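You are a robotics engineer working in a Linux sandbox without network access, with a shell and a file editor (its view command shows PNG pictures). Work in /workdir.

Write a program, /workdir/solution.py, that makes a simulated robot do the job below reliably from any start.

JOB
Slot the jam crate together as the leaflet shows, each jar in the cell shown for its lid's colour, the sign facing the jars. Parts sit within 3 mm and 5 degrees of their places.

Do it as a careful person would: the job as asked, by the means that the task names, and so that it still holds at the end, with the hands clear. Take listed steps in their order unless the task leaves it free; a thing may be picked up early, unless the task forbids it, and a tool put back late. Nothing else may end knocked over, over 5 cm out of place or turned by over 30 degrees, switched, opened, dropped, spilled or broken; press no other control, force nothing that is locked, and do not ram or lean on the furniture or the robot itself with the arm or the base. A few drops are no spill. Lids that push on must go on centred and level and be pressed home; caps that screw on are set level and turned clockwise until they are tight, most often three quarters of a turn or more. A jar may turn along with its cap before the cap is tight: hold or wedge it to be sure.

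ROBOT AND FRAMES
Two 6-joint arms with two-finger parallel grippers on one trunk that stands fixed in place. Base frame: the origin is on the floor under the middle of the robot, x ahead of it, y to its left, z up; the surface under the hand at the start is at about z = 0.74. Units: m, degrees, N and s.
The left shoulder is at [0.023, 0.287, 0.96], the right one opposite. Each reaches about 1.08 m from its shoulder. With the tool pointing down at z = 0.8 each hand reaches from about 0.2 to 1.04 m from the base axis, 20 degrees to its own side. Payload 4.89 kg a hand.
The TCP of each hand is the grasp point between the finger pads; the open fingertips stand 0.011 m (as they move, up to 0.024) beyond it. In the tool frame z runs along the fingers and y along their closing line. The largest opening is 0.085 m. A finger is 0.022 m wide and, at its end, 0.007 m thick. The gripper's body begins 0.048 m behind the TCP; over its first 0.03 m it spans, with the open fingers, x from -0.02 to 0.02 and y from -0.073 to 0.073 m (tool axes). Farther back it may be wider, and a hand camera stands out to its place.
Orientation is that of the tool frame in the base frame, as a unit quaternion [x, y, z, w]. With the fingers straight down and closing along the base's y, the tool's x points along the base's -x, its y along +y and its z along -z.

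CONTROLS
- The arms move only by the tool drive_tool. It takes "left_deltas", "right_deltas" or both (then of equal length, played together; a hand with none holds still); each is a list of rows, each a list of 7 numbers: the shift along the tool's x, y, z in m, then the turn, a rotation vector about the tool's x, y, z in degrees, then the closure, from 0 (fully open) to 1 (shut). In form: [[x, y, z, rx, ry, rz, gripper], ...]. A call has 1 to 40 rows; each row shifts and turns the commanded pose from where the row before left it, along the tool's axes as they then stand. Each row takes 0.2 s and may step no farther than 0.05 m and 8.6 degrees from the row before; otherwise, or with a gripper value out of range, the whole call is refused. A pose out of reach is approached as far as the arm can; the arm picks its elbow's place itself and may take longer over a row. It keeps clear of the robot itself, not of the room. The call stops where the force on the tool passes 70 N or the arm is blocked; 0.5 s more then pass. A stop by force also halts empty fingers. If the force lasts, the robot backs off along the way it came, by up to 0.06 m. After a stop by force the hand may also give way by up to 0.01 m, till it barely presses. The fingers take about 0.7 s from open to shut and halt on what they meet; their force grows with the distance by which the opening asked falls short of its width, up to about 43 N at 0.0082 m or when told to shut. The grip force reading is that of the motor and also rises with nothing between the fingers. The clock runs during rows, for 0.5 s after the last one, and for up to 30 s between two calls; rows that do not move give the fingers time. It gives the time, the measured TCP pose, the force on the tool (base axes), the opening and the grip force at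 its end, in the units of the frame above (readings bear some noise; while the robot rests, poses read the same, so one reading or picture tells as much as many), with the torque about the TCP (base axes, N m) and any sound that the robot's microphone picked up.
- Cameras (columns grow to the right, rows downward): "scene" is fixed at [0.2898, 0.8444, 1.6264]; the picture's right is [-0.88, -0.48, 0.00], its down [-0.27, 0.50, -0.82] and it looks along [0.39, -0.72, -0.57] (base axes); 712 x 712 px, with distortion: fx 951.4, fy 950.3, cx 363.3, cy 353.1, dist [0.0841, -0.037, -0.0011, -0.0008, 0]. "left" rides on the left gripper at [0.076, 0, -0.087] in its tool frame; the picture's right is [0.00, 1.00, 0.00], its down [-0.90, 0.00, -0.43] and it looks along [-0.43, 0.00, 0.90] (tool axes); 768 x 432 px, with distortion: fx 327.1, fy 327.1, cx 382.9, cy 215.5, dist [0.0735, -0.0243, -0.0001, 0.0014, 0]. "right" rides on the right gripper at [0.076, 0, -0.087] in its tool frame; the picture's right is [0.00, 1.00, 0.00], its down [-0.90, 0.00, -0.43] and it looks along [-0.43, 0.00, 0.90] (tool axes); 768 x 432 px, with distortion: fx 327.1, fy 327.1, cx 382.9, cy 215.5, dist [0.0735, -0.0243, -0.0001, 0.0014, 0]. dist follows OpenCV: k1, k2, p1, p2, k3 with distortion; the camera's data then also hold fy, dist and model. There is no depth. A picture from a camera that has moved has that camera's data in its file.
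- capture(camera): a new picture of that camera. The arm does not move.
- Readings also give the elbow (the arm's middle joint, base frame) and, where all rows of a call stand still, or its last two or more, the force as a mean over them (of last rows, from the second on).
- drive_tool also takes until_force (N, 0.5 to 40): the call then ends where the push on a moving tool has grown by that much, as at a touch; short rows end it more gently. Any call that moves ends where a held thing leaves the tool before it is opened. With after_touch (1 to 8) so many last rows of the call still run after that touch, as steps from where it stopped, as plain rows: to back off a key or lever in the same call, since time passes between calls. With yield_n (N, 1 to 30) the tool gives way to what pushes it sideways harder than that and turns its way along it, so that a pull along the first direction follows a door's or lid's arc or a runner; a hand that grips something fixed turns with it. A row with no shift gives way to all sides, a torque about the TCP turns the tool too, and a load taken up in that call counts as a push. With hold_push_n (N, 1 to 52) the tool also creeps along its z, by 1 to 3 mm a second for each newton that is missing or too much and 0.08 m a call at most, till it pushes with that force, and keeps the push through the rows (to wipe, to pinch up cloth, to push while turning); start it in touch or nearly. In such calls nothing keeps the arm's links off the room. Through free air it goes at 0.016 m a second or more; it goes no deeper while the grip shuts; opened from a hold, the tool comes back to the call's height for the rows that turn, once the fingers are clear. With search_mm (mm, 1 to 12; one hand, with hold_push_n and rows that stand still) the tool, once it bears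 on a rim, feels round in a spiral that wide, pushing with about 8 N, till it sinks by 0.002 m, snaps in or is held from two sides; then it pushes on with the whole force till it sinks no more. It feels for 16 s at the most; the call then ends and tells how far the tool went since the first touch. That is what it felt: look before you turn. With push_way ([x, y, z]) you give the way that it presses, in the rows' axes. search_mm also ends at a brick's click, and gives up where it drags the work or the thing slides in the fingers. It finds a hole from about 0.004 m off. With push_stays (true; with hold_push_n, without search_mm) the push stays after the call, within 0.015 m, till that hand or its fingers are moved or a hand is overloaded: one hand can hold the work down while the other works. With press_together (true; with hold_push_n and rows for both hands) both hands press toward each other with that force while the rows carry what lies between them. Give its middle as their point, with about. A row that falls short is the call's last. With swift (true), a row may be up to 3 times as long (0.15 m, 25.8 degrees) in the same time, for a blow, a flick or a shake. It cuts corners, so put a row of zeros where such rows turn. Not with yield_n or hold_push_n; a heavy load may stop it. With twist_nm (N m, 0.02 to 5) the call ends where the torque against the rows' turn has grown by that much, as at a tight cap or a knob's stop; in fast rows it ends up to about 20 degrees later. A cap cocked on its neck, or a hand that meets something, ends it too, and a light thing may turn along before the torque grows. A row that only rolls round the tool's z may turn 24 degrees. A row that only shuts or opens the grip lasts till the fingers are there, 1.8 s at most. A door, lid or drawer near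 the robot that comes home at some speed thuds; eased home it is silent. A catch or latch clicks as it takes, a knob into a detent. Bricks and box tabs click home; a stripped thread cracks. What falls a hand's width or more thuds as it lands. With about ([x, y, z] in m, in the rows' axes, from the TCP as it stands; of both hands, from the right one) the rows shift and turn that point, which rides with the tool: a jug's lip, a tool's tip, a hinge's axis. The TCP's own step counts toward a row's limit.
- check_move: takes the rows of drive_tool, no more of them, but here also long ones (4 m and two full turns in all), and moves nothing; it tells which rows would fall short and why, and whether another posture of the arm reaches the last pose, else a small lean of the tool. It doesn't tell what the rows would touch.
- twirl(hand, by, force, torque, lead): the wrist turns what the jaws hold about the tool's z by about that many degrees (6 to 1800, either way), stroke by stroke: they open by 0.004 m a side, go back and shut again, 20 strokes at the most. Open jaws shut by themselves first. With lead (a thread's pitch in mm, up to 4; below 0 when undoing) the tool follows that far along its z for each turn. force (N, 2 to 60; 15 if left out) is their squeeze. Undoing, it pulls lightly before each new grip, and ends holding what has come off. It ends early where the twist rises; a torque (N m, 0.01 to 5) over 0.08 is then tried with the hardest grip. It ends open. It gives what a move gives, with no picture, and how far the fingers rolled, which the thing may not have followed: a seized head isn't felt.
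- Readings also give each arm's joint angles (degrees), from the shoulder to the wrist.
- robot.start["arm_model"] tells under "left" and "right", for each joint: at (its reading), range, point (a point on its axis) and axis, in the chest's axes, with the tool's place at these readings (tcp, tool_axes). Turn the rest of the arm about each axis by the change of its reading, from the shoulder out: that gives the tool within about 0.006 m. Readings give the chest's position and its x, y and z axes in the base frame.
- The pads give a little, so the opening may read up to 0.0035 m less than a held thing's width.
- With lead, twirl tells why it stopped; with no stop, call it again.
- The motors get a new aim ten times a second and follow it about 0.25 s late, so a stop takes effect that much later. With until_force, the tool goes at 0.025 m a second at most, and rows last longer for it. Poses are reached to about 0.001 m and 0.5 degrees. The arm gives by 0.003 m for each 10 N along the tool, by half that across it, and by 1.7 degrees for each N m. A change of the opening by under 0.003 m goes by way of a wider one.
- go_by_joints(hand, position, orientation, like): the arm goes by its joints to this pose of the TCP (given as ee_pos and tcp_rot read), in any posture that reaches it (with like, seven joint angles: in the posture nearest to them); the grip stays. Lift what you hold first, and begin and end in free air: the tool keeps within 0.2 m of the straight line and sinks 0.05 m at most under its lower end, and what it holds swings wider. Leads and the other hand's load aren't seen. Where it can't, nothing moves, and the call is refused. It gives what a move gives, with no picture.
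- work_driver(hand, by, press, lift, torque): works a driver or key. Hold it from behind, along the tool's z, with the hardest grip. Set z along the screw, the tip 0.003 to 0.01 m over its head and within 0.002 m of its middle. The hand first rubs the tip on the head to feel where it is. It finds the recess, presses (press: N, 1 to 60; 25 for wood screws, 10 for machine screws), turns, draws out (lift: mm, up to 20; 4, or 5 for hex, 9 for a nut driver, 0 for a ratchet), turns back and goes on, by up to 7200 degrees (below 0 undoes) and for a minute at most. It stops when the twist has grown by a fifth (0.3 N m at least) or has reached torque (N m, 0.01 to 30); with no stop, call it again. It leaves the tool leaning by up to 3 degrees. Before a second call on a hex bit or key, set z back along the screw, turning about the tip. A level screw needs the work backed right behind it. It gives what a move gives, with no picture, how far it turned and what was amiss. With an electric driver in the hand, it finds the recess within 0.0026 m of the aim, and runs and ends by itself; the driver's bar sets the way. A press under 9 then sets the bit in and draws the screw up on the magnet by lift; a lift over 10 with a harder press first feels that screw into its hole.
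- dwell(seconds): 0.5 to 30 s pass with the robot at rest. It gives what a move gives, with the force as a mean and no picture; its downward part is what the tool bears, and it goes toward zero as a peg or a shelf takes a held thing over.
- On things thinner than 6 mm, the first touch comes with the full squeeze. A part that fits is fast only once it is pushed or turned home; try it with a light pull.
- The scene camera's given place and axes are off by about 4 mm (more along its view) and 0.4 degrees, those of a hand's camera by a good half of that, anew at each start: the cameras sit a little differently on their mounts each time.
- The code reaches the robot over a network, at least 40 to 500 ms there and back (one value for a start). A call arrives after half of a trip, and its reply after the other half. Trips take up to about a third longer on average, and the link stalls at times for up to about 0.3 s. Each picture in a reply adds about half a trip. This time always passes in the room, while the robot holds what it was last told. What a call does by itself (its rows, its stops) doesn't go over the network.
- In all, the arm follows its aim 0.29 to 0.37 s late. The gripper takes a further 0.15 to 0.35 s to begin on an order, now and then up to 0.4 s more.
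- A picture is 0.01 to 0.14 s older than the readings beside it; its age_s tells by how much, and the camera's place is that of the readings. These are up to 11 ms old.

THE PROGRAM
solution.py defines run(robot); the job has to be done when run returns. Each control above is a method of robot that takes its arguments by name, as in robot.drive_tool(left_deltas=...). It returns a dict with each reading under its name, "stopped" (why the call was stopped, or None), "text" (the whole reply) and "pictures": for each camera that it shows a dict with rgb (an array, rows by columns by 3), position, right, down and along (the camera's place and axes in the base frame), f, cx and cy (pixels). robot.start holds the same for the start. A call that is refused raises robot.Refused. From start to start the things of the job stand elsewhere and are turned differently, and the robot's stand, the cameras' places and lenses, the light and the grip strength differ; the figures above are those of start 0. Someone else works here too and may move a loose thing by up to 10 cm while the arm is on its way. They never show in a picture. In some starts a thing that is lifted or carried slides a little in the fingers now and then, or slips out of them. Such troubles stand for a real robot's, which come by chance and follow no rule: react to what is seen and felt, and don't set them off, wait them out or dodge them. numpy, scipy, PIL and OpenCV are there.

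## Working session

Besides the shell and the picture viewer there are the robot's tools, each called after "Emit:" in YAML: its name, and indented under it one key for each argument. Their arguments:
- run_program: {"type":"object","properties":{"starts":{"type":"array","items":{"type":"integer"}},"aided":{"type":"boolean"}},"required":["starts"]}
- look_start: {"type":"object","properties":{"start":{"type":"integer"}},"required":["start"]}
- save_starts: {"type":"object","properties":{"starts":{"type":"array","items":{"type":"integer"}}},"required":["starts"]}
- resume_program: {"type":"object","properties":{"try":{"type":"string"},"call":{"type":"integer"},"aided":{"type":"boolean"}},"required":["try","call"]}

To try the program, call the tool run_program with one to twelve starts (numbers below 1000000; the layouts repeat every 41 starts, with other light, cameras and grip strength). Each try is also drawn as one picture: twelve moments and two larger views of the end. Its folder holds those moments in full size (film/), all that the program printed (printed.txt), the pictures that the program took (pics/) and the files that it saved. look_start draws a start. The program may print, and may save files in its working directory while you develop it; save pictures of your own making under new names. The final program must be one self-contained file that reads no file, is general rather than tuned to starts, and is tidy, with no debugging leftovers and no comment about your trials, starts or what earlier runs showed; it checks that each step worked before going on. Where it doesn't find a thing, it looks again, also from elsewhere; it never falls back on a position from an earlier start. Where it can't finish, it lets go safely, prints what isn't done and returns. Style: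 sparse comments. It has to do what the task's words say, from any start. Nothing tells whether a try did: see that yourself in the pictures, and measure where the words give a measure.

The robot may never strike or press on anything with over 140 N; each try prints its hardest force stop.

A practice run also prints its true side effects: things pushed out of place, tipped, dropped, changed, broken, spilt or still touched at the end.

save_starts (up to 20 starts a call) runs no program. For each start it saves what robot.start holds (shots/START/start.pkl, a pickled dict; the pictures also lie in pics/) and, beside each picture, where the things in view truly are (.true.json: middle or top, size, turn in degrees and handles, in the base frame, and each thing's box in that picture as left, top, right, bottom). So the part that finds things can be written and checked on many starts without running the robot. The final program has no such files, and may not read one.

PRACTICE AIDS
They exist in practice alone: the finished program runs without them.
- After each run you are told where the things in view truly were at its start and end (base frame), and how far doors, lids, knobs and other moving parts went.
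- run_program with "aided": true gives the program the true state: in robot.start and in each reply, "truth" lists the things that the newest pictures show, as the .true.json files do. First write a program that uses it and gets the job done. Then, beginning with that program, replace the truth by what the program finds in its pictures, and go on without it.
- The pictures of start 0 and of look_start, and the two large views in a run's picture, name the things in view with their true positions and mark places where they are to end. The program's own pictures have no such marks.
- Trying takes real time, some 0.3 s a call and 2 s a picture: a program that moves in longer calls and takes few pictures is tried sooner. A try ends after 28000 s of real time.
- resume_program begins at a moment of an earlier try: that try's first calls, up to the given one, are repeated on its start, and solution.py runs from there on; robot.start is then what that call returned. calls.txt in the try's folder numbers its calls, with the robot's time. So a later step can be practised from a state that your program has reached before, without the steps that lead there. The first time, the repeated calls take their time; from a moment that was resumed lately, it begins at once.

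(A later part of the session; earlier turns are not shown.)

Emit:
run_program:
  starts: [3,8,9,13]
  aided: true

```text
start 3: the program ran to its end; ended at 670 s after 250 calls; force stops 0; side effects: none; picture: runs/012_start3/film.png
truly, at the start (base frame, m): jam crate base middle [0.747, 0.018, 0.746], turned -4.0 degrees; crate end middle [0.724, 0.35, 0.773], turned -90.0 degrees; short divider middle [0.796, 0.35, 0.773], turned -90.0 degrees; short divider middle [0.832, 0.35, 0.773], turned -90.0 degrees; crate end middle [0.76, 0.35, 0.773], turned -90.0 degrees; crate side middle [0.868, 0.35, 0.768], turned -90.0 degrees; long divider middle [0.94, 0.35, 0.768], turned -90.0 degrees; crate side middle [0.904, 0.35, 0.768], turned -90.0 degrees; crate sign middle [0.976, 0.35, 0.817], turned -90.0 degrees; strawberry taster jar middle [0.917, -0.393, 0.782], turned -71.0 degrees; apricot taster jar middle [0.974, 0.074, 0.778], turned -150.0 degrees; lemon curd taster jar middle [0.721, -0.331, 0.778], turned -98.0 degrees; gooseberry taster jar middle [0.864, -0.214, 0.786], turned -108.0 degrees; bilberry taster jar middle [0.81, -0.454, 0.778], turned 118.0 degrees; damson taster jar middle [1.091, -0.294, 0.778], turned 54.0 degrees; taster jar board middle [0.855, -0.24, 0.744], turned -90.0 degrees
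truly, at the end (base frame, m): jam crate base middle [0.747, 0.016, 0.746], turned -4.0 degrees; crate end middle [0.647, 0.013, 0.767], turned -94.0 degrees; short divider middle [0.779, 0.002, 0.766], turned -94.0 degrees; short divider middle [0.713, 0.007, 0.766], turned -94.0 degrees; crate end middle [0.844, -0.003, 0.766], turned 86.0 degrees; crate side middle [0.745, 0.233, 0.797], turned -175.0 degrees; long divider middle [0.75, 0.162, 0.81], turned -175.0 degrees; crate side middle [0.748, 0.197, 0.803], turned -175.0 degrees; crate sign middle [0.688, 0.403, 0.764], turned 177.0 degrees; strawberry taster jar middle [0.917, -0.393, 0.782], turned -71.0 degrees; apricot taster jar middle [0.974, 0.074, 0.778], turned -150.0 degrees; lemon curd taster jar middle [0.721, -0.331, 0.778], turned -98.0 degrees; gooseberry taster jar middle [0.864, -0.214, 0.786], turned -108.0 degrees; bilberry taster jar middle [0.81, -0.454, 0.778], turned 118.0 degrees; damson taster jar middle [1.091, -0.294, 0.778], turned 54.0 degrees
Stopped: the sign could not be put in place: the rack was not found.
Not in place: side, side, long divider, sign, red jar, orange jar, yellow jar, green jar, blue jar, purple jar
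t 670.3 pics 93 setbacks 15

start 8: the program ran to its end; ended at 1470 s after 580 calls; force stops 0; side effects: none; picture: runs/012_start8/film.png
truly, at the start (base frame, m): jam crate base middle [0.883, 0.015, 0.746], turned -89.0 degrees; crate end middle [0.724, 0.3, 0.773], turned -90.0 degrees; short divider middle [0.796, 0.3, 0.773], turned -90.0 degrees; short divider middle [0.832, 0.3, 0.773], turned -90.0 degrees; crate end middle [0.76, 0.3, 0.773], turned -90.0 degrees; crate side middle [0.868, 0.3, 0.768], turned -90.0 degrees; long divider middle [0.94, 0.3, 0.768], turned -90.0 degrees; crate side middle [0.904, 0.3, 0.768], turned -90.0 degrees; crate sign middle [0.976, 0.3, 0.817], turned -90.0 degrees; strawberry taster jar middle [0.676, -0.232, 0.778], turned 136.0 degrees; apricot taster jar middle [0.712, -0.086, 0.778], turned -141.0 degrees; lemon curd taster jar middle [0.963, -0.405, 0.782], turned 166.0 degrees; gooseberry taster jar middle [0.961, -0.507, 0.778], turned -35.0 degrees; bilberry taster jar middle [0.791, -0.349, 0.786], turned -43.0 degrees; damson taster jar middle [0.809, -0.165, 0.786], turned 162.0 degrees; crate panel stand middle [0.85, 0.3, 0.753], turned -90.0 degrees
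truly, at the end (base frame, m): jam crate base middle [0.823, 0.035, 0.746], turned -88.0 degrees; crate end middle [0.808, 0.134, 0.766], turned -178.0 degrees; short divider middle [0.813, 0.002, 0.766], turned -178.0 degrees; short divider middle [0.811, 0.068, 0.766], turned -178.0 degrees; crate end middle [0.815, -0.064, 0.766], turned 2.0 degrees; crate side middle [0.746, 0.033, 0.772], turned -88.0 degrees; long divider middle [0.812, 0.034, 0.772], turned -88.0 degrees; crate side middle [0.877, 0.037, 0.772], turned -88.0 degrees; crate sign middle [0.905, 0.038, 0.81], turned -88.0 degrees; strawberry taster jar middle [0.776, 0.1, 0.79], turned 151.0 degrees; apricot taster jar middle [0.78, 0.034, 0.79], turned -138.0 degrees; lemon curd taster jar middle [0.781, -0.032, 0.79], turned -175.0 degrees; gooseberry taster jar middle [0.843, 0.102, 0.79], turned 11.0 degrees; bilberry taster jar middle [0.845, 0.035, 0.79], turned -13.0 degrees; damson taster jar middle [0.847, -0.029, 0.79], turned 179.0 degrees
The crate is assembled and filled, and its sign is up.
t 1469.5 pics 170 setbacks 9

start 9: the program ran to its end; ended at 904 s after 357 calls; force stops 0; side effects: none; picture: runs/012_start9/film.png
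truly, at the start (base frame, m): jam crate base middle [0.74, 0.002, 0.746], turned -84.0 degrees; crate end middle [0.724, 0.3, 0.773], turned -90.0 degrees; short divider middle [0.796, 0.3, 0.773], turned -90.0 degrees; short divider middle [0.832, 0.3, 0.773], turned -90.0 degrees; crate end middle [0.76, 0.3, 0.773], turned -90.0 degrees; crate side middle [0.868, 0.3, 0.768], turned -90.0 degrees; long divider middle [0.94, 0.3, 0.768], turned -90.0 degrees; crate side middle [0.904, 0.3, 0.768], turned -90.0 degrees; crate sign middle [0.976, 0.3, 0.817], turned -90.0 degrees; strawberry taster jar middle [0.814, -0.364, 0.786], turned 77.0 degrees; apricot taster jar middle [0.714, -0.205, 0.778], turned -116.0 degrees; lemon curd taster jar middle [0.945, -0.44, 0.782], turned 178.0 degrees; gooseberry taster jar middle [0.688, -0.387, 0.778], turned 14.0 degrees; bilberry taster jar middle [0.823, -0.248, 0.786], turned 139.0 degrees; damson taster jar middle [1.085, -0.371, 0.778], turned 105.0 degrees
truly, at the end (base frame, m): jam crate base middle [0.74, 0.002, 0.746], turned -84.0 degrees; crate end middle [0.718, 0.099, 0.766], turned -174.0 degrees; short divider middle [0.732, -0.032, 0.766], turned -174.0 degrees; short divider middle [0.725, 0.033, 0.766], turned -174.0 degrees; crate end middle [0.738, -0.098, 0.766], turned -174.0 degrees; crate side middle [0.868, 0.3, 0.768], turned -90.0 degrees; long divider middle [0.933, 0.254, 0.769], turned -89.0 degrees; crate side middle [0.904, 0.3, 0.768], turned -90.0 degrees; crate sign middle [0.721, 0.302, 0.817], turned -90.0 degrees; strawberry taster jar middle [0.814, -0.364, 0.786], turned 77.0 degrees; apricot taster jar middle [0.714, -0.205, 0.778], turned -116.0 degrees; lemon curd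 taster jar middle [0.945, -0.44, 0.782], turned 178.0 degrees; gooseberry taster jar middle [0.688, -0.387, 0.778], turned 14.0 degrees; bilberry taster jar middle [0.823, -0.248, 0.786], turned 139.0 degrees; damson taster jar middle [1.085, -0.371, 0.778], turned 105.0 degrees
Stopped: the long divider could not be put in place: the long divider cannot be gripped.
Not in place: side, side, long divider, sign, red jar, orange jar, yellow jar, green jar, blue jar, purple jar
t 904.1 pics 126 setbacks 3

start 13: the program ran to its end; ended at 1553 s after 706 calls; force stops 0; side effects: none; picture: runs/012_start13/film.png
truly, at the start (base frame, m): jam crate base middle [0.896, -0.064, 0.746], turned -83.0 degrees; crate end middle [0.725, 0.229, 0.773], turned -90.0 degrees; short divider middle [0.797, 0.229, 0.773], turned -90.0 degrees; short divider middle [0.833, 0.23, 0.773], turned -90.0 degrees; crate end middle [0.761, 0.229, 0.773], turned -90.0 degrees; crate side middle [0.869, 0.23, 0.768], turned -90.0 degrees; long divider middle [0.941, 0.23, 0.768], turned -90.0 degrees; crate side middle [0.905, 0.23, 0.768], turned -90.0 degrees; crate sign middle [0.977, 0.23, 0.817], turned -90.0 degrees; strawberry taster jar middle [0.716, -0.244, 0.778], turned 9.0 degrees; apricot taster jar middle [0.665, -0.099, 0.778], turned -147.0 degrees; lemon curd taster jar middle [1.012, -0.568, 0.778], turned 62.0 degrees; gooseberry taster jar middle [0.93, -0.397, 0.786], turned 122.0 degrees; bilberry taster jar middle [0.684, -0.477, 0.778], turned 123.0 degrees; damson taster jar middle [0.945, -0.305, 0.786], turned 139.0 degrees; taster jar board middle [0.859, -0.394, 0.744], turned -89.0 degrees
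truly, at the end (base frame, m): jam crate base middle [0.806, -0.044, 0.746], turned -82.0 degrees; crate end middle [0.782, 0.053, 0.766], turned -172.0 degrees; short divider middle [0.799, -0.078, 0.766], turned 8.0 degrees; short divider middle [0.79, -0.013, 0.766], turned 8.0 degrees; crate end middle [0.808, -0.144, 0.766], turned 8.0 degrees; crate side middle [0.73, -0.054, 0.772], turned -82.0 degrees; long divider middle [0.795, -0.045, 0.772], turned -82.0 degrees; crate side middle [0.86, -0.037, 0.772], turned -82.0 degrees; crate sign middle [0.888, -0.033, 0.81], turned -82.0 degrees; strawberry taster jar middle [0.753, 0.016, 0.79], turned 32.0 degrees; apricot taster jar middle [0.763, -0.05, 0.79], turned -141.0 degrees; lemon curd taster jar middle [0.771, -0.116, 0.79], turned 102.0 degrees; gooseberry taster jar middle [0.82, 0.025, 0.79], turned 145.0 degrees; bilberry taster jar middle [0.827, -0.041, 0.79], turned 159.0 degrees; damson taster jar middle [0.838, -0.107, 0.79], turned 148.0 degrees; orange t-shirt middle [0.77, 0.461, 0.751], its own corners (two of the hem, then the upper outer ends) [[0.89, 0.485, 0.753], [0.888, 0.42, 0.749], [0.802, 0.391, 0.749], [0.803, 0.534, 0.751]], the middle of its top edge [0.895, 0.464, 0.748], 27% lying open
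The crate is assembled and filled, and its sign is up.
t 1553.4 pics 206 setbacks 10
```

```bash
cd /workdir; cat > lg.sh <<'EOF'
#!/bin/bash
# short log: only the recovery events
for d in /workdir/runs/$1*; do echo "== $(basename $d)"; grep -E "SETBACK|FORCED|locate|truth|hand_over|put_down|refind|wiggle|REFUSED|Error|END" $d/log.txt | grep -v "SETBACK forced" | sed -E 's/ +/ /g; s/\[v([0-9]+),[v0-9,]*\]/v\1../' | uniq -f2 -c | cut -c6-150 | head -${2:-40}; done
EOF
chmod +x lg.sh; ./lg.sh 012 45
```

```text
== 012_start13
 1  41 105.4 SETBACK the orange jar is not where it was
 1  55 144.8 locate orange jar v19.. True q0.67 [ 666.2 -155.6 778.4] tilt 0.6 pitch -0.3 head -91
 1  55 144.8 truth 0.61 apricot taster jar [0.67,-0.16,0.78] 0 -150.00
 1  79 201.1 FORCED DROP end <[769.2 171.8 883.1] [ 0.1 -0.2 -61.3]>
 1  95 236.1 locate end v29.. True q0.70 [781.2 171.8 802.4] tilt 89.6 pitch -0.1 head 103
 1  95 236.1 truth 0.50 crate end [0.78,0.17,0.80] 90 -77.00
 1  103 259.0 hand_over left hand base A(2, 4, 4)
 1  118 302.1 SETBACK the end slipped out
 1  132 340.5 locate end v38.. True q0.70 [724.1 34.7 743.5] tilt 89.8 pitch 0.1 head -58
 1  132 340.5 truth 0.60 crate end [0.72,0.04,0.74] 90 122.00
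 1  140 361.7 hand_over left hand base A(2, 4, 4)
 1  179 457.2 FORCED DROP end <[799.9 -74.3 835.8] [-0.2 -0.3 -7.7]>
 1  194 489.8 locate end v54.. True q0.67 [800.3 -74.5 777.8] tilt 0.2 pitch 0.0 head 173
 1  194 489.8 truth 0.94 crate end [0.80,-0.07,0.78] 0 -7.00
 1  267 633.9 FORCED DROP sign <[726.1 230.4 936. ] [ -0.1 -0. -89.6]>
 1  282 661.3 locate sign v81.. True q0.65 [721.8 230.3 817.2] tilt 4.4 pitch 0.0 head -90
 1  282 661.3 truth 0.89 crate sign [0.72,0.23,0.82] 4 -90.00
 1  291 698.4 FORCED DROP long divider <[879.6 113.4 863. ] [ -0. 0.3 -86.5]>
 1  306 729.7 locate long divider v87.. True q0.80 [893.4 116.1 778.7] tilt 40.2 pitch -4.7 head -93
 1  306 729.7 truth 0.78 long divider [0.89,0.12,0.78] 41 -93.00
 1  316 765.1 SETBACK the long divider was not gripped
 1  329 795.1 locate long divider v93.. True q0.66 [884.4 116.2 778.6] tilt 40.3 pitch -4.6 head -91
 1  329 795.1 truth 0.75 long divider [0.88,0.12,0.78] 40 -91.00
 1  389 936.3 FORCED DROP side <[729.1 -54.1 865. ] [ -0.3 0.3 -82.5]>
 1  405 977.5 locate side v115.. True q0.74 [729. -50.6 772.5] tilt 0.4 pitch -0.0 head 98
 1  405 977.5 truth 4.47 crate side [0.73,-0.06,0.77] 0 -82.00
 1  487 1161.9 FORCED DROP blue jar <[ 784. -310.6 852.5] [ 0.3 0.4 15.7]>
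 1  503 1189.6 locate blue jar v145.. True q0.69 [ 784.6 -311.1 786.1] tilt 0.5 pitch 0.2 head -0
 1  503 1189.6 truth 1.39 bilberry taster jar [0.79,-0.31,0.79] 0 136.00
 1  545 1267.5 SETBACK the purple jar does not go in
 2  669 1472.1 wiggle left hand [1. 0.1 0. ]
 1  706 1553.4 END cpu 162 pics 206
== 012_start3
 1  43 125.6 FORCED DROP end <[665.8 49.9 834.9] [ 0.2 -0.1 -93.7]>
 1  58 164.9 locate end v17.. True q0.72 [666.1 48.7 777.5] tilt 0.5 pitch 0.1 head 86
 1  58 164.9 truth 1.40 crate end [0.67,0.05,0.78] 0 -94.00
 1  171 428.7 SETBACK the rack is not where it was
 1  171 428.7 refind rack
 1  177 446.6 SETBACK the rack was not found
 1  177 446.6 refind rack
 1  185 472.0 SETBACK the rack is not where it was
 1  185 472.0 refind rack
 1  193 497.9 SETBACK the rack is not where it was
 1  193 497.9 refind rack
 1  197 511.1 SETBACK the rack is not where it was
 1  197 511.1 refind rack
 1  203 528.6 SETBACK the rack was not found
 1  203 528.6 refind rack
 1  209 546.2 SETBACK the rack was not found
 1  209 546.2 refind rack
 1  215 563.8 SETBACK the rack was not found
 1  215 563.8 refind rack
 1  221 581.0 SETBACK the rack was not found
 1  221 581.0 refind rack
 1  227 598.8 SETBACK the rack was not found
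 1  227 598.8 refind rack
 1  233 616.4 SETBACK the rack was not found
 1  233 616.4 refind rack
 1  239 634.1 SETBACK the rack was not found
 1  239 634.1 refind rack
 1  245 651.9 SETBACK the rack was not found
 1  245 651.9 SETBACK the sign could not be put in place: the rack was not found
 1  245 651.9 put_down left hand
 1  250 670.3 END cpu 137 pics 93
== 012_start8
 1  82 196.0 FORCED DROP end <[766.5 261.5 871.1] [ 0. -0. -99.3]>
 1  98 233.7 locate end v28.. True q0.65 [766. 261.2 780.5] tilt 0.7 pitch 0.1 head 81
 1  98 233.7 truth 0.54 crate end [0.77,0.26,0.78] 0 -99.00
 1  106 265.4 SETBACK the end slipped out
 1  119 295.3 locate end v34.. True q0.71 [806.4 24.4 754.9] tilt 90.1 pitch 0.1 head 27
 1  119 295.3 truth 1.42 crate end [0.81,0.02,0.76] 90 -153.00
 1  127 322.7 hand_over left hand base A(2, 4, 4)
 1  207 499.6 FORCED DROP sign <[975.5 301.1 932.1] [ -0.1 0.2 -90.4]>
 1  222 533.6 locate sign v64.. True q0.42 [972.5 306.6 858.8] tilt 1.2 pitch 0.1 head 84
 1  222 533.6 truth 36.01 crate sign [0.97,0.32,0.82] 0 -96.00
 1  226 556.4 SETBACK the sign is not where it was
 1  239 593.2 locate sign v70.. True q0.49 [972.3 306.5 849.9] tilt 0.8 pitch -0.2 head 84
 1  239 593.2 truth 27.59 crate sign [0.97,0.32,0.82] 0 -96.00
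 1  251 631.3 locate sign v75.. True q0.61 [973.2 315.8 824.5] tilt 2.2 pitch 2.2 head -96
 1  251 631.3 truth 0.60 crate sign [0.97,0.32,0.82] 0 -96.00
 1  265 672.3 wiggle left hand [ 1. -0. 0.]
 1  280 702.0 FORCED DROP long divider <[898.6 214.3 864.2] [ 0.1 -0. -89.8]>
 1  295 733.5 locate long divider v85.. True q0.80 [891.5 208.6 782.2] tilt 5.3 pitch 5.3 head 92
 1  295 733.5 truth 0.84 long divider [0.89,0.21,0.78] 5 -88.00
 1  326 819.9 FORCED DROP side <[851.4 264.4 864.9] [ 0.4 0.4 -90.3]>
 1  342 855.9 locate side v98.. True q0.70 [851.9 265.1 786.2] tilt 0.1 pitch 0.1 head 90
 1  342 855.9 truth 0.22 crate side [0.85,0.27,0.79] 0 -90.00
 1  374 947.3 FORCED DROP side <[903.2 299.4 839. ] [ 0.1 -0.1 -90.2]>
 1  389 979.3 locate side v111.. True q0.74 [902.9 299.3 768. ] tilt 0.7 pitch 0.4 head 89
 1  389 979.3 truth 0.33 crate side [0.90,0.30,0.77] 0 -90.00
 1  479 1195.7 FORCED DROP red jar <[775.1 99.9 883.5] [ 0. -0.4 17. ]>
 1  496 1241.3 locate red jar v142.. True q0.69 [775.7 100.5 790.4] tilt 0.4 pitch 0.3 head 0
 1  496 1241.3 truth 0.66 strawberry taster jar [0.78,0.10,0.79] 0 151.00
 1  521 1307.2 FORCED DROP yellow jar <[780. -32. 883.3] [-0.1 0.2 16.9]>
 1  538 1355.2 locate yellow jar v153.. True q0.73 [780.9 -31.8 790.1] tilt 0.2 pitch 0.1 head -0
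 1  538 1355.2 truth 0.24 lemon curd taster jar [0.78,-0.03,0.79] 0 -175.00
 1  555 1403.7 wiggle left hand [1. 0. 0.]
 1  580 1469.5 END cpu 159 pics 170
== 012_start9
 1  73 170.3 wiggle left hand [ 0.1 -1. 0. ]
 1  131 277.6 FORCED DROP sign <[939.2 299. 957.9] [ -0.1 0.2 -90.1]>
 1  146 305.4 locate sign v45.. True q0.64 [843.6 299.1 785.9] tilt 103.9 pitch -0.1 head -90
 1  146 305.4 truth 0.41 crate sign [0.84,0.30,0.79] 104 -90.00
 1  154 337.1 hand_over left hand rack A(2, 4, 4)
 1  167 370.2 hand_over right hand rack A(2, 4, 4)
 1  197 429.9 FORCED DROP long divider <[907. 252.7 860.6] [ -0.1 -0.1 -89. ]>
 1  212 459.8 locate long divider v61.. True q0.77 [933. 254.7 768.9] tilt 89.5 pitch -0.1 head -89
 1  212 459.8 truth 0.75 long divider [0.93,0.25,0.77] 90 -89.00
 1  224 495.6 locate long divider v66.. True q0.78 [933.1 254.8 768.9] tilt 89.8 pitch -0.0 head -89
 1  224 495.6 truth 0.82 long divider [0.93,0.25,0.77] 90 -89.00
 1  236 530.9 locate long divider v71.. True q0.77 [933.1 254.7 768.7] tilt 90.2 pitch 0.0 head 91
 1  236 530.9 truth 0.73 long divider [0.93,0.25,0.77] 90 -89.00
 1  248 566.4 locate long divider v76.. True q0.77 [933.1 254.8 768.9] tilt 90.4 pitch -0.0 head 91
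 1  248 566.4 truth 0.80 long divider [0.93,0.25,0.77] 90 -89.00
 1  260 601.8 locate long divider v81.. True q0.78 [933.1 254.6 769. ] tilt 90.0 pitch 0.0 head 91
 1  260 601.8 truth 0.59 long divider [0.93,0.25,0.77] 90 -89.00
 1  272 637.4 locate long divider v86.. True q0.77 [933. 254.7 768.8] tilt 90.0 pitch 0.0 head 91
 1  272 637.4 truth 0.77 long divider [0.93,0.25,0.77] 90 -89.00
 1  284 672.9 locate long divider v91.. True q0.78 [933.1 254.7 768.5] tilt 90.6 pitch 0.0 head 91
 1  284 672.9 truth 0.83 long divider [0.93,0.25,0.77] 90 -89.00
 1  296 708.6 locate long divider v96.. True q0.77 [933.1 254.7 768.9] tilt 90.0 pitch 0.0 head 91
 1  296 708.6 truth 0.70 long divider [0.93,0.25,0.77] 90 -89.00
 1  308 744.2 locate long divider v101.. True q0.76 [933.2 254.8 768.6] tilt 90.2 pitch 0.0 head 91
 1  308 744.2 truth 0.88 long divider [0.93,0.25,0.77] 90 -89.00
 1  320 779.8 locate long divider v106.. True q0.77 [933.1 254.7 768.8] tilt 90.0 pitch 0.0 head 91
 1  320 779.8 truth 0.77 long divider [0.93,0.25,0.77] 90 -89.00
 1  332 815.2 locate long divider v111.. True q0.78 [933.1 254.8 768.8] tilt 90.5 pitch 0.0 head 91
 1  332 815.2 truth 0.83 long divider [0.93,0.25,0.77] 90 -89.00
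 1  344 850.4 locate long divider v116.. True q0.78 [933. 254.8 768.8] tilt 90.2 pitch 0.0 head 91
 1  344 850.4 truth 0.81 long divider [0.93,0.25,0.77] 90 -89.00
 1  356 885.6 locate long divider v121.. True q0.77 [933.1 254.8 769. ] tilt 89.3 pitch 0.0 head 91
 1  356 885.6 truth 0.82 long divider [0.93,0.25,0.77] 90 -89.00
 1  356 885.6 SETBACK the long divider could not be put in place: the long divider cannot be gripped
 1  357 904.1 END cpu 190 pics 126
```

```bash
cd /workdir; ls; wc -l src/*.py; cat build.sh; ls runs | tail -20
```

```text
build.sh
dev
e1.py
e2.py
ed.py
geo.py
kin.py
lg.sh
m1.py
m2.py
off.py
pics
runs
shots
solution.py
src
start0
sv.py
t1.py
t10.py
t11.py
t2.py
t3.py
t4.py
t5.py
t6.py
t7.py
t8.py
t9.py
tab.py
view
  291 src/a_core.py
  272 src/b_vision.py
  137 src/b_wsearch.py
  198 src/c_hand.py
  128 src/d_grips.py
  627 src/e_job.py
   99 src/z_debug.py
 1752 total
#!/bin/bash
cd /workdir
if [ "$1" = final ]; then cat src/[a-y]_*.py > solution.py; else cat src/[a-z]_*.py | sed "s/@DROP@/${1:-None}/" > solution.py; fi
python -c "import ast;ast.parse(open('solution.py').read())" && wc -l solution.py
008_start2
008_start3
008_start6
008_start7
008_start8
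008_start9
009_start4
010_start4
011_start0
011_start13
011_start2
011_start3
011_start6
011_start7
011_start8
011_start9
012_start13
012_start3
012_start8
012_start9
```

```bash
cd /workdir; cat src/a_core.py src/c_hand.py
```

```text
"""Slots the jam crate together, fills it as the leaflet shows and sets up its sign.

Lengths are in mm, angles in degrees; a pose is a 4 x 4 matrix in the base frame.
"""
import contextlib
import itertools

import cv2
import numpy as np
from scipy import ndimage
from scipy.optimize import least_squares
from scipy.spatial.transform import Rotation

TABLE = 740.0
UP = np.array([0.0, 0.0, 1.0])
EYE4 = np.eye(4)


class Setback(Exception):
    """A step did not work; the part is looked for and tried again."""


# ---------------------------------------------------------------- poses and arms

def pose(place=(0, 0, 0), axes=np.eye(3)):
    place, axes = np.asarray(place, float), np.asarray(axes, float)
    out = np.zeros(np.broadcast_shapes(place.shape[:-1], axes.shape[:-2]) + (4, 4))
    out[..., :3, :3], out[..., :3, 3], out[..., 3, 3] = axes, place, 1
    return out


def shift(x=0, y=0, z=0):
    return pose(np.stack(np.broadcast_arrays(x, y, z), -1))


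def turn(x=0, y=0, z=0):
    vector = np.stack(np.broadcast_arrays(x, y, z), -1).astype(float)
    axes = Rotation.from_rotvec(vector.reshape(-1, 3), degrees=True).as_matrix()
    return pose(axes=axes.reshape(vector.shape + (3,)))


def nudge(six):
    return shift(*six[:3]) @ turn(*six[3:])


def inverse(T):
    return np.linalg.inv(T)


def apply(T, points):
    return points @ np.swapaxes(T[..., :3, :3], -1, -2) + T[..., None, :3, 3]


def unit(v):
    return v / (np.linalg.norm(v, axis=-1, keepdims=True) + 1e-12)


def rotvec(T):
    return Rotation.from_matrix(T[..., :3, :3]).as_rotvec(degrees=True)


def tilt(T):
    return np.degrees(np.arccos(np.clip(T[..., 2, 2], -1, 1)))


def heading(T):
    return np.degrees(np.arctan2(T[..., 1, 0], T[..., 0, 0]))


def grid(*ranges):
    return [a.ravel() for a in np.meshgrid(*ranges, indexing="ij")]


def looking_down(x, y, z, yaw=180, lean=0):
    """Tool pose with the fingers down and the camera on the side given by yaw."""
    return shift(x, y, z) @ turn(z=yaw) @ turn(x=180) @ turn(y=lean)


def arm_state(side, T):
    """Spare reach, wrist bend, wrist roll and forearm end of an arm, elbow up, at tool poses T."""
    mirror, shoulder = np.array([1, 1 if side == "left" else -1, 1]), np.array([60, 420, 960])
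    x, z, place = (T[..., :3, k] * mirror for k in (0, 2, 3))
    wrist = place - 242 * z - shoulder
    radius = np.maximum(np.hypot(wrist[..., 0], wrist[..., 1]), 135)
    swing = np.arctan2(wrist[..., 1], wrist[..., 0]) + np.arcsin(134 / radius)
    across = np.stack([-np.sin(swing), np.cos(swing), 0 * swing], -1)
    link = unit(np.cross(z, across))
    forearm = wrist - 100 * link
    span = np.sqrt(abs((forearm ** 2).sum(-1) - 134 ** 2))
    bend = np.degrees(np.arccos(np.clip(-(z * across).sum(-1), -1, 1)))
    roll = np.degrees(np.arctan2((np.cross(link, x) * z).sum(-1), -(x * link).sum(-1)))
    return np.minimum(817 - span, span - 250), bend, roll, (forearm + shoulder) * mirror


def reachable(side, T, spare=8):
    reach, bend, roll, _ = arm_state(side, T)
    return (reach > spare) & (abs(bend - 90) < 70) & (abs(roll) < 168)


def fingertip(opening):
    return 11 + np.sqrt(57.1 ** 2 - (opening / 2 - 4.9) ** 2) - 43


def gripper(opening):
    """The hand as balls (x, y, z, radius) in the tool frame, the pads first."""
    y, tip = opening / 2, fingertip(opening)
    finger = [(x, y + 3.5, tip - back, 3.5) for back in (3.5, 10, 17, 25, 33) for x in (-7.5, 0, 7.5)]
    finger += [(x, y + out, tip - back, r) for x in (-4, 4) for out, back, r in ((8, 22, 6), (11, 33, 8))]
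    for s in np.linspace(0, 1, 4):
        finger += [(x, (y + 21) * (1 - s) + 55 * s, (tip - 48) * (1 - s) - 76 * s, 11) for x in (-7, 7)]
        finger += [(x, (y + 8) * (1 - s) + 13 * s, (tip - 45) * (1 - s) - 77 * s, 6.5) for x in (-13, 13)]
    pair = [(x, side * y, z, r) for x, y, z, r in finger for side in (-1, 1)]
    body = [(0, 0, -102, 42), (0, 0, -140, 44), (0, 0, -185, 48), (0, 0, -242, 62),
            (80, -12, -104, 24), (80, 12, -104, 24), (52, 0, -125, 25)]
    return np.array(pair + body)


# ---------------------------------------------------------------- solid models

def ring(corners):
    return list(zip(corners, corners[1:] + corners[:1]))


def rectangle(x0, x1, y0, y1, z):
    return ring([(x0, y0, z), (x1, y0, z), (x1, y1, z), (x0, y1, z)])


class Solid:
    """Boxes (x0, x1, y0, y1, z0, z1) to keep clear of, and edge lines to see."""

    def __init__(self, name, boxes, lines, at=None):
        self.name, self.at, self.lost, self.lines = name, at, False, np.array(lines, float).reshape(-1, 2, 3)
        boxes = np.array(boxes, float)
        self.low, self.high = boxes[:, 0::2], boxes[:, 1::2]
        self.skin = np.vstack([self.along_lines(7.0)[0], self.lines[:, 0]])

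    def along_lines(self, spacing):
        starts, runs = self.lines[:, 0], self.lines[:, 1] - self.lines[:, 0]
        counts = np.maximum(2, np.linalg.norm(runs, axis=1) / spacing).astype(int)
        which = np.repeat(np.arange(len(counts)), counts)
        shares = (np.arange(len(which)) - (np.cumsum(counts) - counts)[which] + 0.7) / (counts[which] + 0.4)
        return starts[which] + runs[which] * shares[:, None], unit(runs)[which]

    def edges(self, eye):
        return self.along_lines(np.clip(np.linalg.norm(self.lines.mean(1) - eye, axis=1) / 55, 1.2, 6))

    def distance(self, points):
        local = apply(inverse(self.at), points)[..., None, :]
        out = np.maximum(self.low - local, local - self.high)
        return (np.linalg.norm(np.maximum(out, 0), axis=-1) + np.minimum(out.max(-1), 0)).min(-1)

    def hides(self, eye, points):
        back = inverse(self.at)
        eye = apply(back, eye[None])
        ray = (apply(back, points) - eye)[:, None] + 1e-9
        a, b = (self.low + 0.4 - eye) / ray, (self.high - 0.4 - eye) / ray
        enter, leave = np.minimum(a, b).max(-1), np.maximum(a, b).min(-1)
        return ((enter < leave) & (leave > 0) & (enter < 1)).any(-1)


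class Panel(Solid):
    """x runs along it, y through it; the origin is the middle of its top edge."""

    def __init__(self, name, kind):
        self.kind = kind
        half, body = {"cross": (81, 40), "long": (114, 40), "sign": (75, 127)}[kind]
        self.half, self.body, self.depth = half, body, body + (0 if kind == "long" else 11)
        notch = [(-5.3, 0), (-3.3, 2), (-3.3, 20), (3.3, 20), (3.3, 2), (5.3, 0)]
        tab = [(-14, 0), (-14, 9), (-12, 11), (12, 11), (14, 9), (14, 0)]
        top, bottom = [(-half, 0), (half, 0)], [(-half, -body), (half, -body)]
        boxes = [(-half, half, -3, 3, -body, 0)]
        if kind == "long":
            bottom[1:1] = [(c + x, z - body) for c in (-99, -33, 33, 99) for x, z in notch]
            boxes = [(-half, half, -3, 3, -20, 0)] + [(a, b, -3, 3, -40, 0) for a, b in comb(half, (-99, -33, 33, 99))]
        else:
            bottom[1:1] = [(c + x, -z - body) for c in (-40, 40) for x, z in tab]
            if kind == "cross":
                top[1:1] = [(c + x, -z) for c in (-66, 0, 66) for x, z in notch]
                boxes = [(-half, half, -3, 3, -40, -20)] + [(a, b, -3, 3, -40, 0) for a, b in comb(half, (-66, 0, 66))]
            else:
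                top = [(-75, -15), (-60, 0), (60, 0), (75, -15)]
                boxes = [(-75, 75, -3, 3, -body, -15), (-60, 60, -3, 3, -body, 0)]
            boxes += [(c - 14, c + 14, -3, 3, -self.depth, -body + 1) for c in (-40, 40)]
        outline = top + bottom[::-1]
        sides = [(a, b) for a, b in ring(outline) if np.hypot(a[0] - b[0], a[1] - b[1]) > 4]
        lines = [((a[0], y, a[1]), (b[0], y, b[1])) for a, b in sides for y in (-3, 3)]
        lines += [((x, -3, z), (x, 3, z)) for x, z in outline]
        if kind == "sign":
            lines += ring([(-66, -3, -13), (66, -3, -13), (66, -3, -49), (-66, -3, -49)])
        super().__init__(name, boxes, lines)

    def edges(self, eye):
        points, tangents = super().edges(eye)
        edge_on = abs(unit(eye - points)[:, 1]) < 0.15
        keep = ~edge_on | (abs(tangents[:, 2]) < 0.5)
        return points[keep], tangents[keep]


def comb(half, notches):
    ends = [-half] + [c + side * 3.3 for c in notches for side in (-1, 1)] + [half]
    return list(zip(ends[::2], ends[1::2]))


class Jar:
    """z runs along its axis; the origin is the middle of the lid's top."""

    kind, depth = "jar", 76
    CYLINDERS = ((22, -16, 0), (25, -22, -16), (27, -76, -22))

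    def __init__(self, colour, at=None):
        self.colour, self.name, self.at, self.lost = colour, colour + " jar", at, at is None
        a, k = grid(np.radians(np.arange(0, 360, 20)), range(4))
        radius, z = np.array([(22, 0), (27, -27), (27, -50), (27, -76)])[k].T
        self.skin = np.c_[radius * np.cos(a), radius * np.sin(a), z]

    def edges(self, eye):
        a = np.radians(np.arange(0, 360, 6))
        out, along = np.c_[np.cos(a), np.sin(a), 0 * a], np.c_[-np.sin(a), np.cos(a), 0 * a]
        away, bearing = np.hypot(eye[0], eye[1]), np.arctan2(eye[1], eye[0])
        far = out @ eye < 40
        points = [21.8 * out - [0, 0, 0.4], (26.6 * out - [0, 0, 26.5])[far]]
        points += [(r * out + [0, 0, z])[::2] for r, z in ((22, -11), (26, -74.7))]
        tangents = [along, along[far], along[::2], along[::2]]
        for radius, heights in ((22, np.arange(-2, -11, -4)), (27, np.arange(-29, -72, -5))):
            if away > 1.5 * radius:
                for b in bearing + np.arccos(radius / away) * np.array([-1, 1]):
                    points.append(np.c_[np.tile(radius * np.array([np.cos(b), np.sin(b)]), (len(heights), 1)), heights])
                    tangents.append(np.tile(UP, (len(heights), 1)))
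        return np.vstack(points), np.vstack(tangents)

    def distance(self, points):
        local = apply(inverse(self.at), points)
        radial, z = np.hypot(local[..., 0], local[..., 1]), local[..., 2]
        gaps = [(radial - r, np.maximum(z0 - z, z - z1)) for r, z0, z1 in self.CYLINDERS]
        return np.min([np.hypot(np.maximum(a, 0), np.maximum(b, 0)) + np.minimum(np.maximum(a, b), 0)
                       for a, b in gaps], axis=0)

    def hides(self, eye, points):
        back = inverse(self.at)
        eye = apply(back, eye[None])[0]
        ray = apply(back, points) - eye + 1e-9
        nearest = -(ray[:, :2] @ eye[:2]) / (ray[:, :2] ** 2).sum(1)
        hidden = np.zeros(len(points), bool)
        for radius, z0, z1 in self.CYLINDERS:
            enter, leave = np.clip(np.sort([(z0 + 1.5 - eye[2]) / ray[:, 2], (z1 - 1.5 - eye[2]) / ray[:, 2]], 0), 0, 1)
            closest = eye[:2] + ray[:, :2] * np.clip(nearest, enter, leave)[:, None]
            hidden |= (enter < leave) & (np.linalg.norm(closest, axis=1) < radius - 1.2)
        return hidden


def slab(name, x0, x1, y0, y1, thick, boxes=(), lines=()):
    """A plate whose origin lies in its top face."""
    rims = rectangle(x0, x1, y0, y1, 0) + rectangle(x0, x1, y0, y1, -thick)
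    return Solid(name, [(x0, x1, y0, y1, -thick, 0), *boxes], [*rims, *lines])


def make_base():
    holes = [rectangle(u - 3.3, u + 3.3, v - 14.3, v + 14.3, 0) for u in (-99, -33, 33, 99) for v in (-40, 40)]
    holes += [rectangle(u - 14.3, u + 14.3, 90.7, 97.3, 0) for u in (-40, 40)]
    return slab("base", -118, 118, -85, 108, 12, lines=sum(holes, []))


SLOTS = -126 + 36 * np.arange(8)


def make_rack():
    teeth = [(x - 7, x + 7, a, b, -8, 18) for x in (-47, 47) for a, b in comb(142, SLOTS)]
    return slab("rack", -120, 120, -145, 145, 8, teeth, sum((rectangle(*t[:4], 18) for t in teeth), []))


def together(main, others):
    """One model of main and the things that stand in it, in the frame of main."""
    lines, boxes = [main.lines], [np.stack([main.low, main.high], -1).reshape(-1, 6)]
    for other in others:
        T = inverse(main.at) @ other.at
        lines.append(apply(T, other.lines))
        corners = np.stack([apply(T, other.low), apply(T, other.high)], -1)
        boxes.append(np.sort(corners, -1).reshape(-1, 6))
    return Solid(main.name, np.vstack(boxes), np.vstack(lines), main.at)


def clearance(points, radii, things):
    """Smallest gap between balls (..., n, 3) and the things or the table."""
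    gap = points[..., 2] - TABLE - radii
    radii = np.broadcast_to(radii, gap.shape)
    for thing in things:
        local = apply(inverse(thing.at), points)
        low, high = thing.skin.min(0), thing.skin.max(0)
        near = np.maximum(low - local, local - high).max(-1) - radii < 30
        gap[near] = np.minimum(gap[near], thing.distance(points[near]) - radii[near])
    return np.minimum(gap.min(-1), 30)


# ---------------------------------------------------------------- moving a hand

CAMERA = np.array([76.0, 0.0, -87.0])
GAZES = unit(np.array([[-0.3, 0, 1], [-0.3, 0.55, 1], [-0.3, -0.55, 1]]))


def between(start, goal, shares, axis=-UP, extra_turns=0):
    """Poses on the way; the tool axis given swings the short way while the tool twists about it."""
    a, b = start[:3, :3] @ axis, goal[:3, :3] @ axis
    normal = np.cross(a, b)
    swing = unit(normal) * np.degrees(np.arctan2(np.linalg.norm(normal), a @ b))
    twist = rotvec(inverse(turn(*swing) @ start) @ goal) @ axis + 360 * extra_turns
    path = turn(*np.outer(swing, shares)) @ start @ turn(*np.outer(axis * twist, shares))
    path[:, :3, 3] = start[:3, 3] + np.outer(shares, goal[:3, 3] - start[:3, 3])
    return path


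def paces(start, goal, step, angle=8):
    return max(np.linalg.norm(goal[:3, 3] - start[:3, 3]) / step, np.linalg.norm(rotvec(inverse(start) @ goal)) / angle)


def line(start, goal, step):
    count = max(1, int(np.ceil(paces(start, goal, step) - 1e-6)))
    return list(between(start, goal, np.arange(1, count + 1) / count))


class Hand:
    """An arm with its gripper and camera. aim is the commanded tool pose, at the measured one."""

    def __init__(self, robot, side):
        self.robot, self.side, self.name, self.lost = robot, side, side + " hand", False
        self.mount, self.closure, self.load, self.hold = EYE4, 0.0, None, None
        self.read(robot.start)
        self.aim = self.at
        self.home = looking_down(450, 480 if side == "left" else -480, 1060)

    def read(self, reply):
        axes = Rotation.from_quat(reply[self.side + "_tcp_rot"]).as_matrix()
        self.at = pose(1000 * np.array(reply[self.side + "_ee_pos"]), axes)
        self.opening = float(np.clip(1000 * reply[self.side + "_grip_width"], 0, 85))
        self.force = np.array(reply[self.side + "_contact_force"])
        self.joints = list(reply[self.side + "_joint angles"])
        self.balls = gripper(self.opening)
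        self.skin = np.vstack([self.balls[:, :3] + side * self.balls[:, 3:] for side in (-1, 1)])
        if self.load:
            self.load.at = self.at @ self.hold

    def distance(self, points):
        gaps = np.linalg.norm(points[..., None, :] - apply(self.at, self.balls[:, :3]), axis=-1) - self.balls[:, 3]
        return gaps.min(-1)

    def hides(self, eye, points):
        return shadowed(eye, points, apply(self.at, self.balls[:, :3]), self.balls[:, 3] + 1.5)

    def look(self):
        return View(self.robot.capture(camera=self.side)["pictures"][self.side], self)

    def gap(self, T, things, opening=None, skip=0):
        """Clearance of the hand at tool poses T, leaving out its first balls."""
        balls = (self.balls if opening is None else gripper(opening))[skip:]
        points = np.concatenate([apply(T, balls[:, :3]), arm_state(self.side, T)[3][..., None, :]], -2)
        return clearance(points, np.r_[balls[:, 3], 62], things)

    def check_load(self):
        if self.load and self.opening < 0.6 * self.width:
            part, self.load = self.load, None
            part.lost = True
            raise Setback(f"the {part.name} slipped out")

    def drive(self, poses, **options):
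        """Runs one row for each pose; tells whether the run was stopped."""
        for first in range(0, len(poses), 40):
            chunk = [self.aim, *poses[first:first + 40]]
            steps = [inverse(a) @ b for a, b in zip(chunk, chunk[1:])]
            rows = [[*map(float, s[:3, 3] / 1000), *map(float, rotvec(s)), self.closure] for s in steps]
            reply = self.robot.drive_tool(**{self.side + "_deltas": rows}, **options)
            self.read(reply)
            self.aim = chunk[-1]
            stopped = bool(reply["stopped"])
            if stopped or "hold_push_n" in options or paces(self.at, self.aim, 4, 2) > 1:
                self.aim = self.at
            self.check_load()
            if stopped:
                return True
        return False

    def move(self, goal, step=25, **options):
        return self.drive(line(self.aim, goal, step), **options)

    def settle(self, goal):
        """Goes the last bit to goal by the joints, which is more exact than rows."""
        if paces(self.at, goal, 15, 6) > 1:
            self.move(goal, 10)
        try:
            self.read(self.robot.go_by_joints(
                hand=self.side, position=(goal[:3, 3] / 1000).tolist(),
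                orientation=Rotation.from_matrix(goal[:3, :3]).as_quat().tolist(), like=self.joints))
            self.aim = goal
        except self.robot.Refused:
            self.move(goal @ inverse(self.at) @ self.aim)
        self.check_load()

    def wait(self, seconds):
        self.read(self.robot.dwell(seconds=seconds))
        self.check_load()

    def open(self, opening):
        self.load, self.closure = None, float(np.clip(1 - opening / 85.3, 0, 1))
        if abs(self.opening - opening) > 1:
            self.drive([self.aim])

    def shut(self):
        self.closure = 1.0
        self.drive([self.aim])

    def room(self, T, things):
        """How much more clearance there is at tool poses T than a passage needs."""
        spare = self.gap(T, things) - 10
        if self.load:
            sag = 7 if self.load.kind == "jar" else 24
            points = apply(T @ self.hold, self.load.skin)
            points = np.concatenate([points, points - sag * UP], -2)
            spare = np.minimum(spare, clearance(points, 0, things) - 7)
        return spare

    def route(self, goal, things, extra_turns, detour):
        """A path to goal, raised where things are in the way; None if the arm cannot follow it."""
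        axis = self.hold[:3, 2] if self.load and tilt(self.load.at) < 30 else -UP
        probe = between(self.aim, goal, np.linspace(0, 1, 25), axis, extra_turns)
        count = int(sum(paces(a, b, 10, 3) for a, b in zip(probe, probe[1:])) + abs(detour) / 8) + 3
        shares = np.linspace(0, 1, count)
        path = between(self.aim, goal, shares, axis, extra_turns)
        roll = arm_state(self.side, path)[2]
        if abs(np.diff(roll)).max() > 90 or abs(roll[1:]).max() > max(171, abs(roll[0]) + 1):
            return None
        sideways = unit(np.cross(goal[:3, 3] - self.aim[:3, 3], UP))
        path[:, :3, 3] += np.outer(np.sin(np.pi * shares) * detour, sideways)
        inward = unit(([60, self.home[1, 3], 0] - path[:, :3, 3]) * [1, 1, 0])
        apart = abs(np.arange(count)[:, None] - np.arange(count))
        todo = np.arange(count)
        for _ in range(70):
            lack = np.zeros((2, count))
            lack[:, todo] = -self.room(path[todo], things), 3 - arm_state(self.side, path[todo])[0]
            lack = np.where(lack > 0, lack + 2, 0)
            todo = np.nonzero(lack.any(0))[0]
            if not len(todo):
                break
            path[:, :3, 3] += lack[0, :, None] * UP + lack[1, :, None] * inward
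        else:
            return None
        path[:, 2, 3] = (path[:, 2, 3] - 14 * np.maximum(apart - 2, 0)).max(1)
        path[:, :3, 3] += np.maximum(3 - arm_state(self.side, path)[0], 0)[:, None] * inward
        return path

    def travel(self, goal, things):
        """Goes to goal through free air; a jar is carried by the lowest way."""
        things = [t for t in things if t is not self and t is not self.load]
        carrying = self.load and self.load.kind == "jar"
        for turns in (0, -1, 1):
            paths = [self.route(goal, things, turns, d) for d in ((0, -45, 45, -100, 100) if carrying else (0,))]
            paths = [p for p in paths if p is not None]
            if paths:
                break
        else:
            raise Setback(f"no way for the {self.name}")
        path = min(paths, key=lambda p: ((p[:, 2, 3] - p[:, 2, 3].min() + 20) ** 2).sum())
        poses = line(self.aim, path[0], 15) + [path[0]] if paces(self.aim, path[0], 3) > 1 else []
        for T in [*path[2:-1:2], path[-1]] if self.load else [*path[3:-1:3], path[-1]]:
            poses += line(poses[-1] if poses else self.aim, T, 45)
        if paces(path[-1], goal, 3) > 1:
            poses += [path[-1]] + line(path[-1], goal, 12)
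        if self.drive(poses + line(poses[-1], goal, 12)) or paces(self.at, goal, 12, 6) > 1:
            raise Setback(f"the {self.name} was held up")

    def viewpoint(self, target, distance, things, way=-UP, yaw=None, sidelong=False):
        """A tool pose from which the camera sees target, looking about along way."""
        things = [t for t in things if t is not self]
        yaws, leans, sides, spots = grid(np.arange(0, 360, 12), np.arange(-40, 57, 8), np.arange(-48, 49, 12),
                                         range(3 if sidelong else 1))
        T = looking_down(0, 0, 0, yaws, leans) @ turn(x=sides)
        gaze = np.einsum("nij,nj->ni", T[:, :3, :3], GAZES[spots])
        T[:, :3, 3] = target - distance * gaze - T[:, :3, :3] @ CAMERA
        reach, _, roll, _ = arm_state(self.side, T)
        cost = np.degrees(np.arccos(np.clip(gaze @ unit(way), -1, 1))) + 0.3 * tilt(T @ turn(x=180))
        cost += 0.3 * np.maximum(40 - reach, 0)
        if yaw is None:
            cost += 0.06 * abs(roll - arm_state(self.side, self.at)[2]) + 0.04 * abs(roll)
        else:
            cost += 0.5 * abs((yaws - yaw + 180) % 360 - 180)
        T = T[np.argsort(cost)]
        T = T[reachable(self.side, T, 12)]
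        for first in range(0, len(T), 100):
            clear = np.nonzero(self.gap(T[first:first + 100], things) > 18)[0]
            if len(clear):
                return T[first + clear[0]]
        raise Setback(f"no viewpoint for the {self.name}")
```

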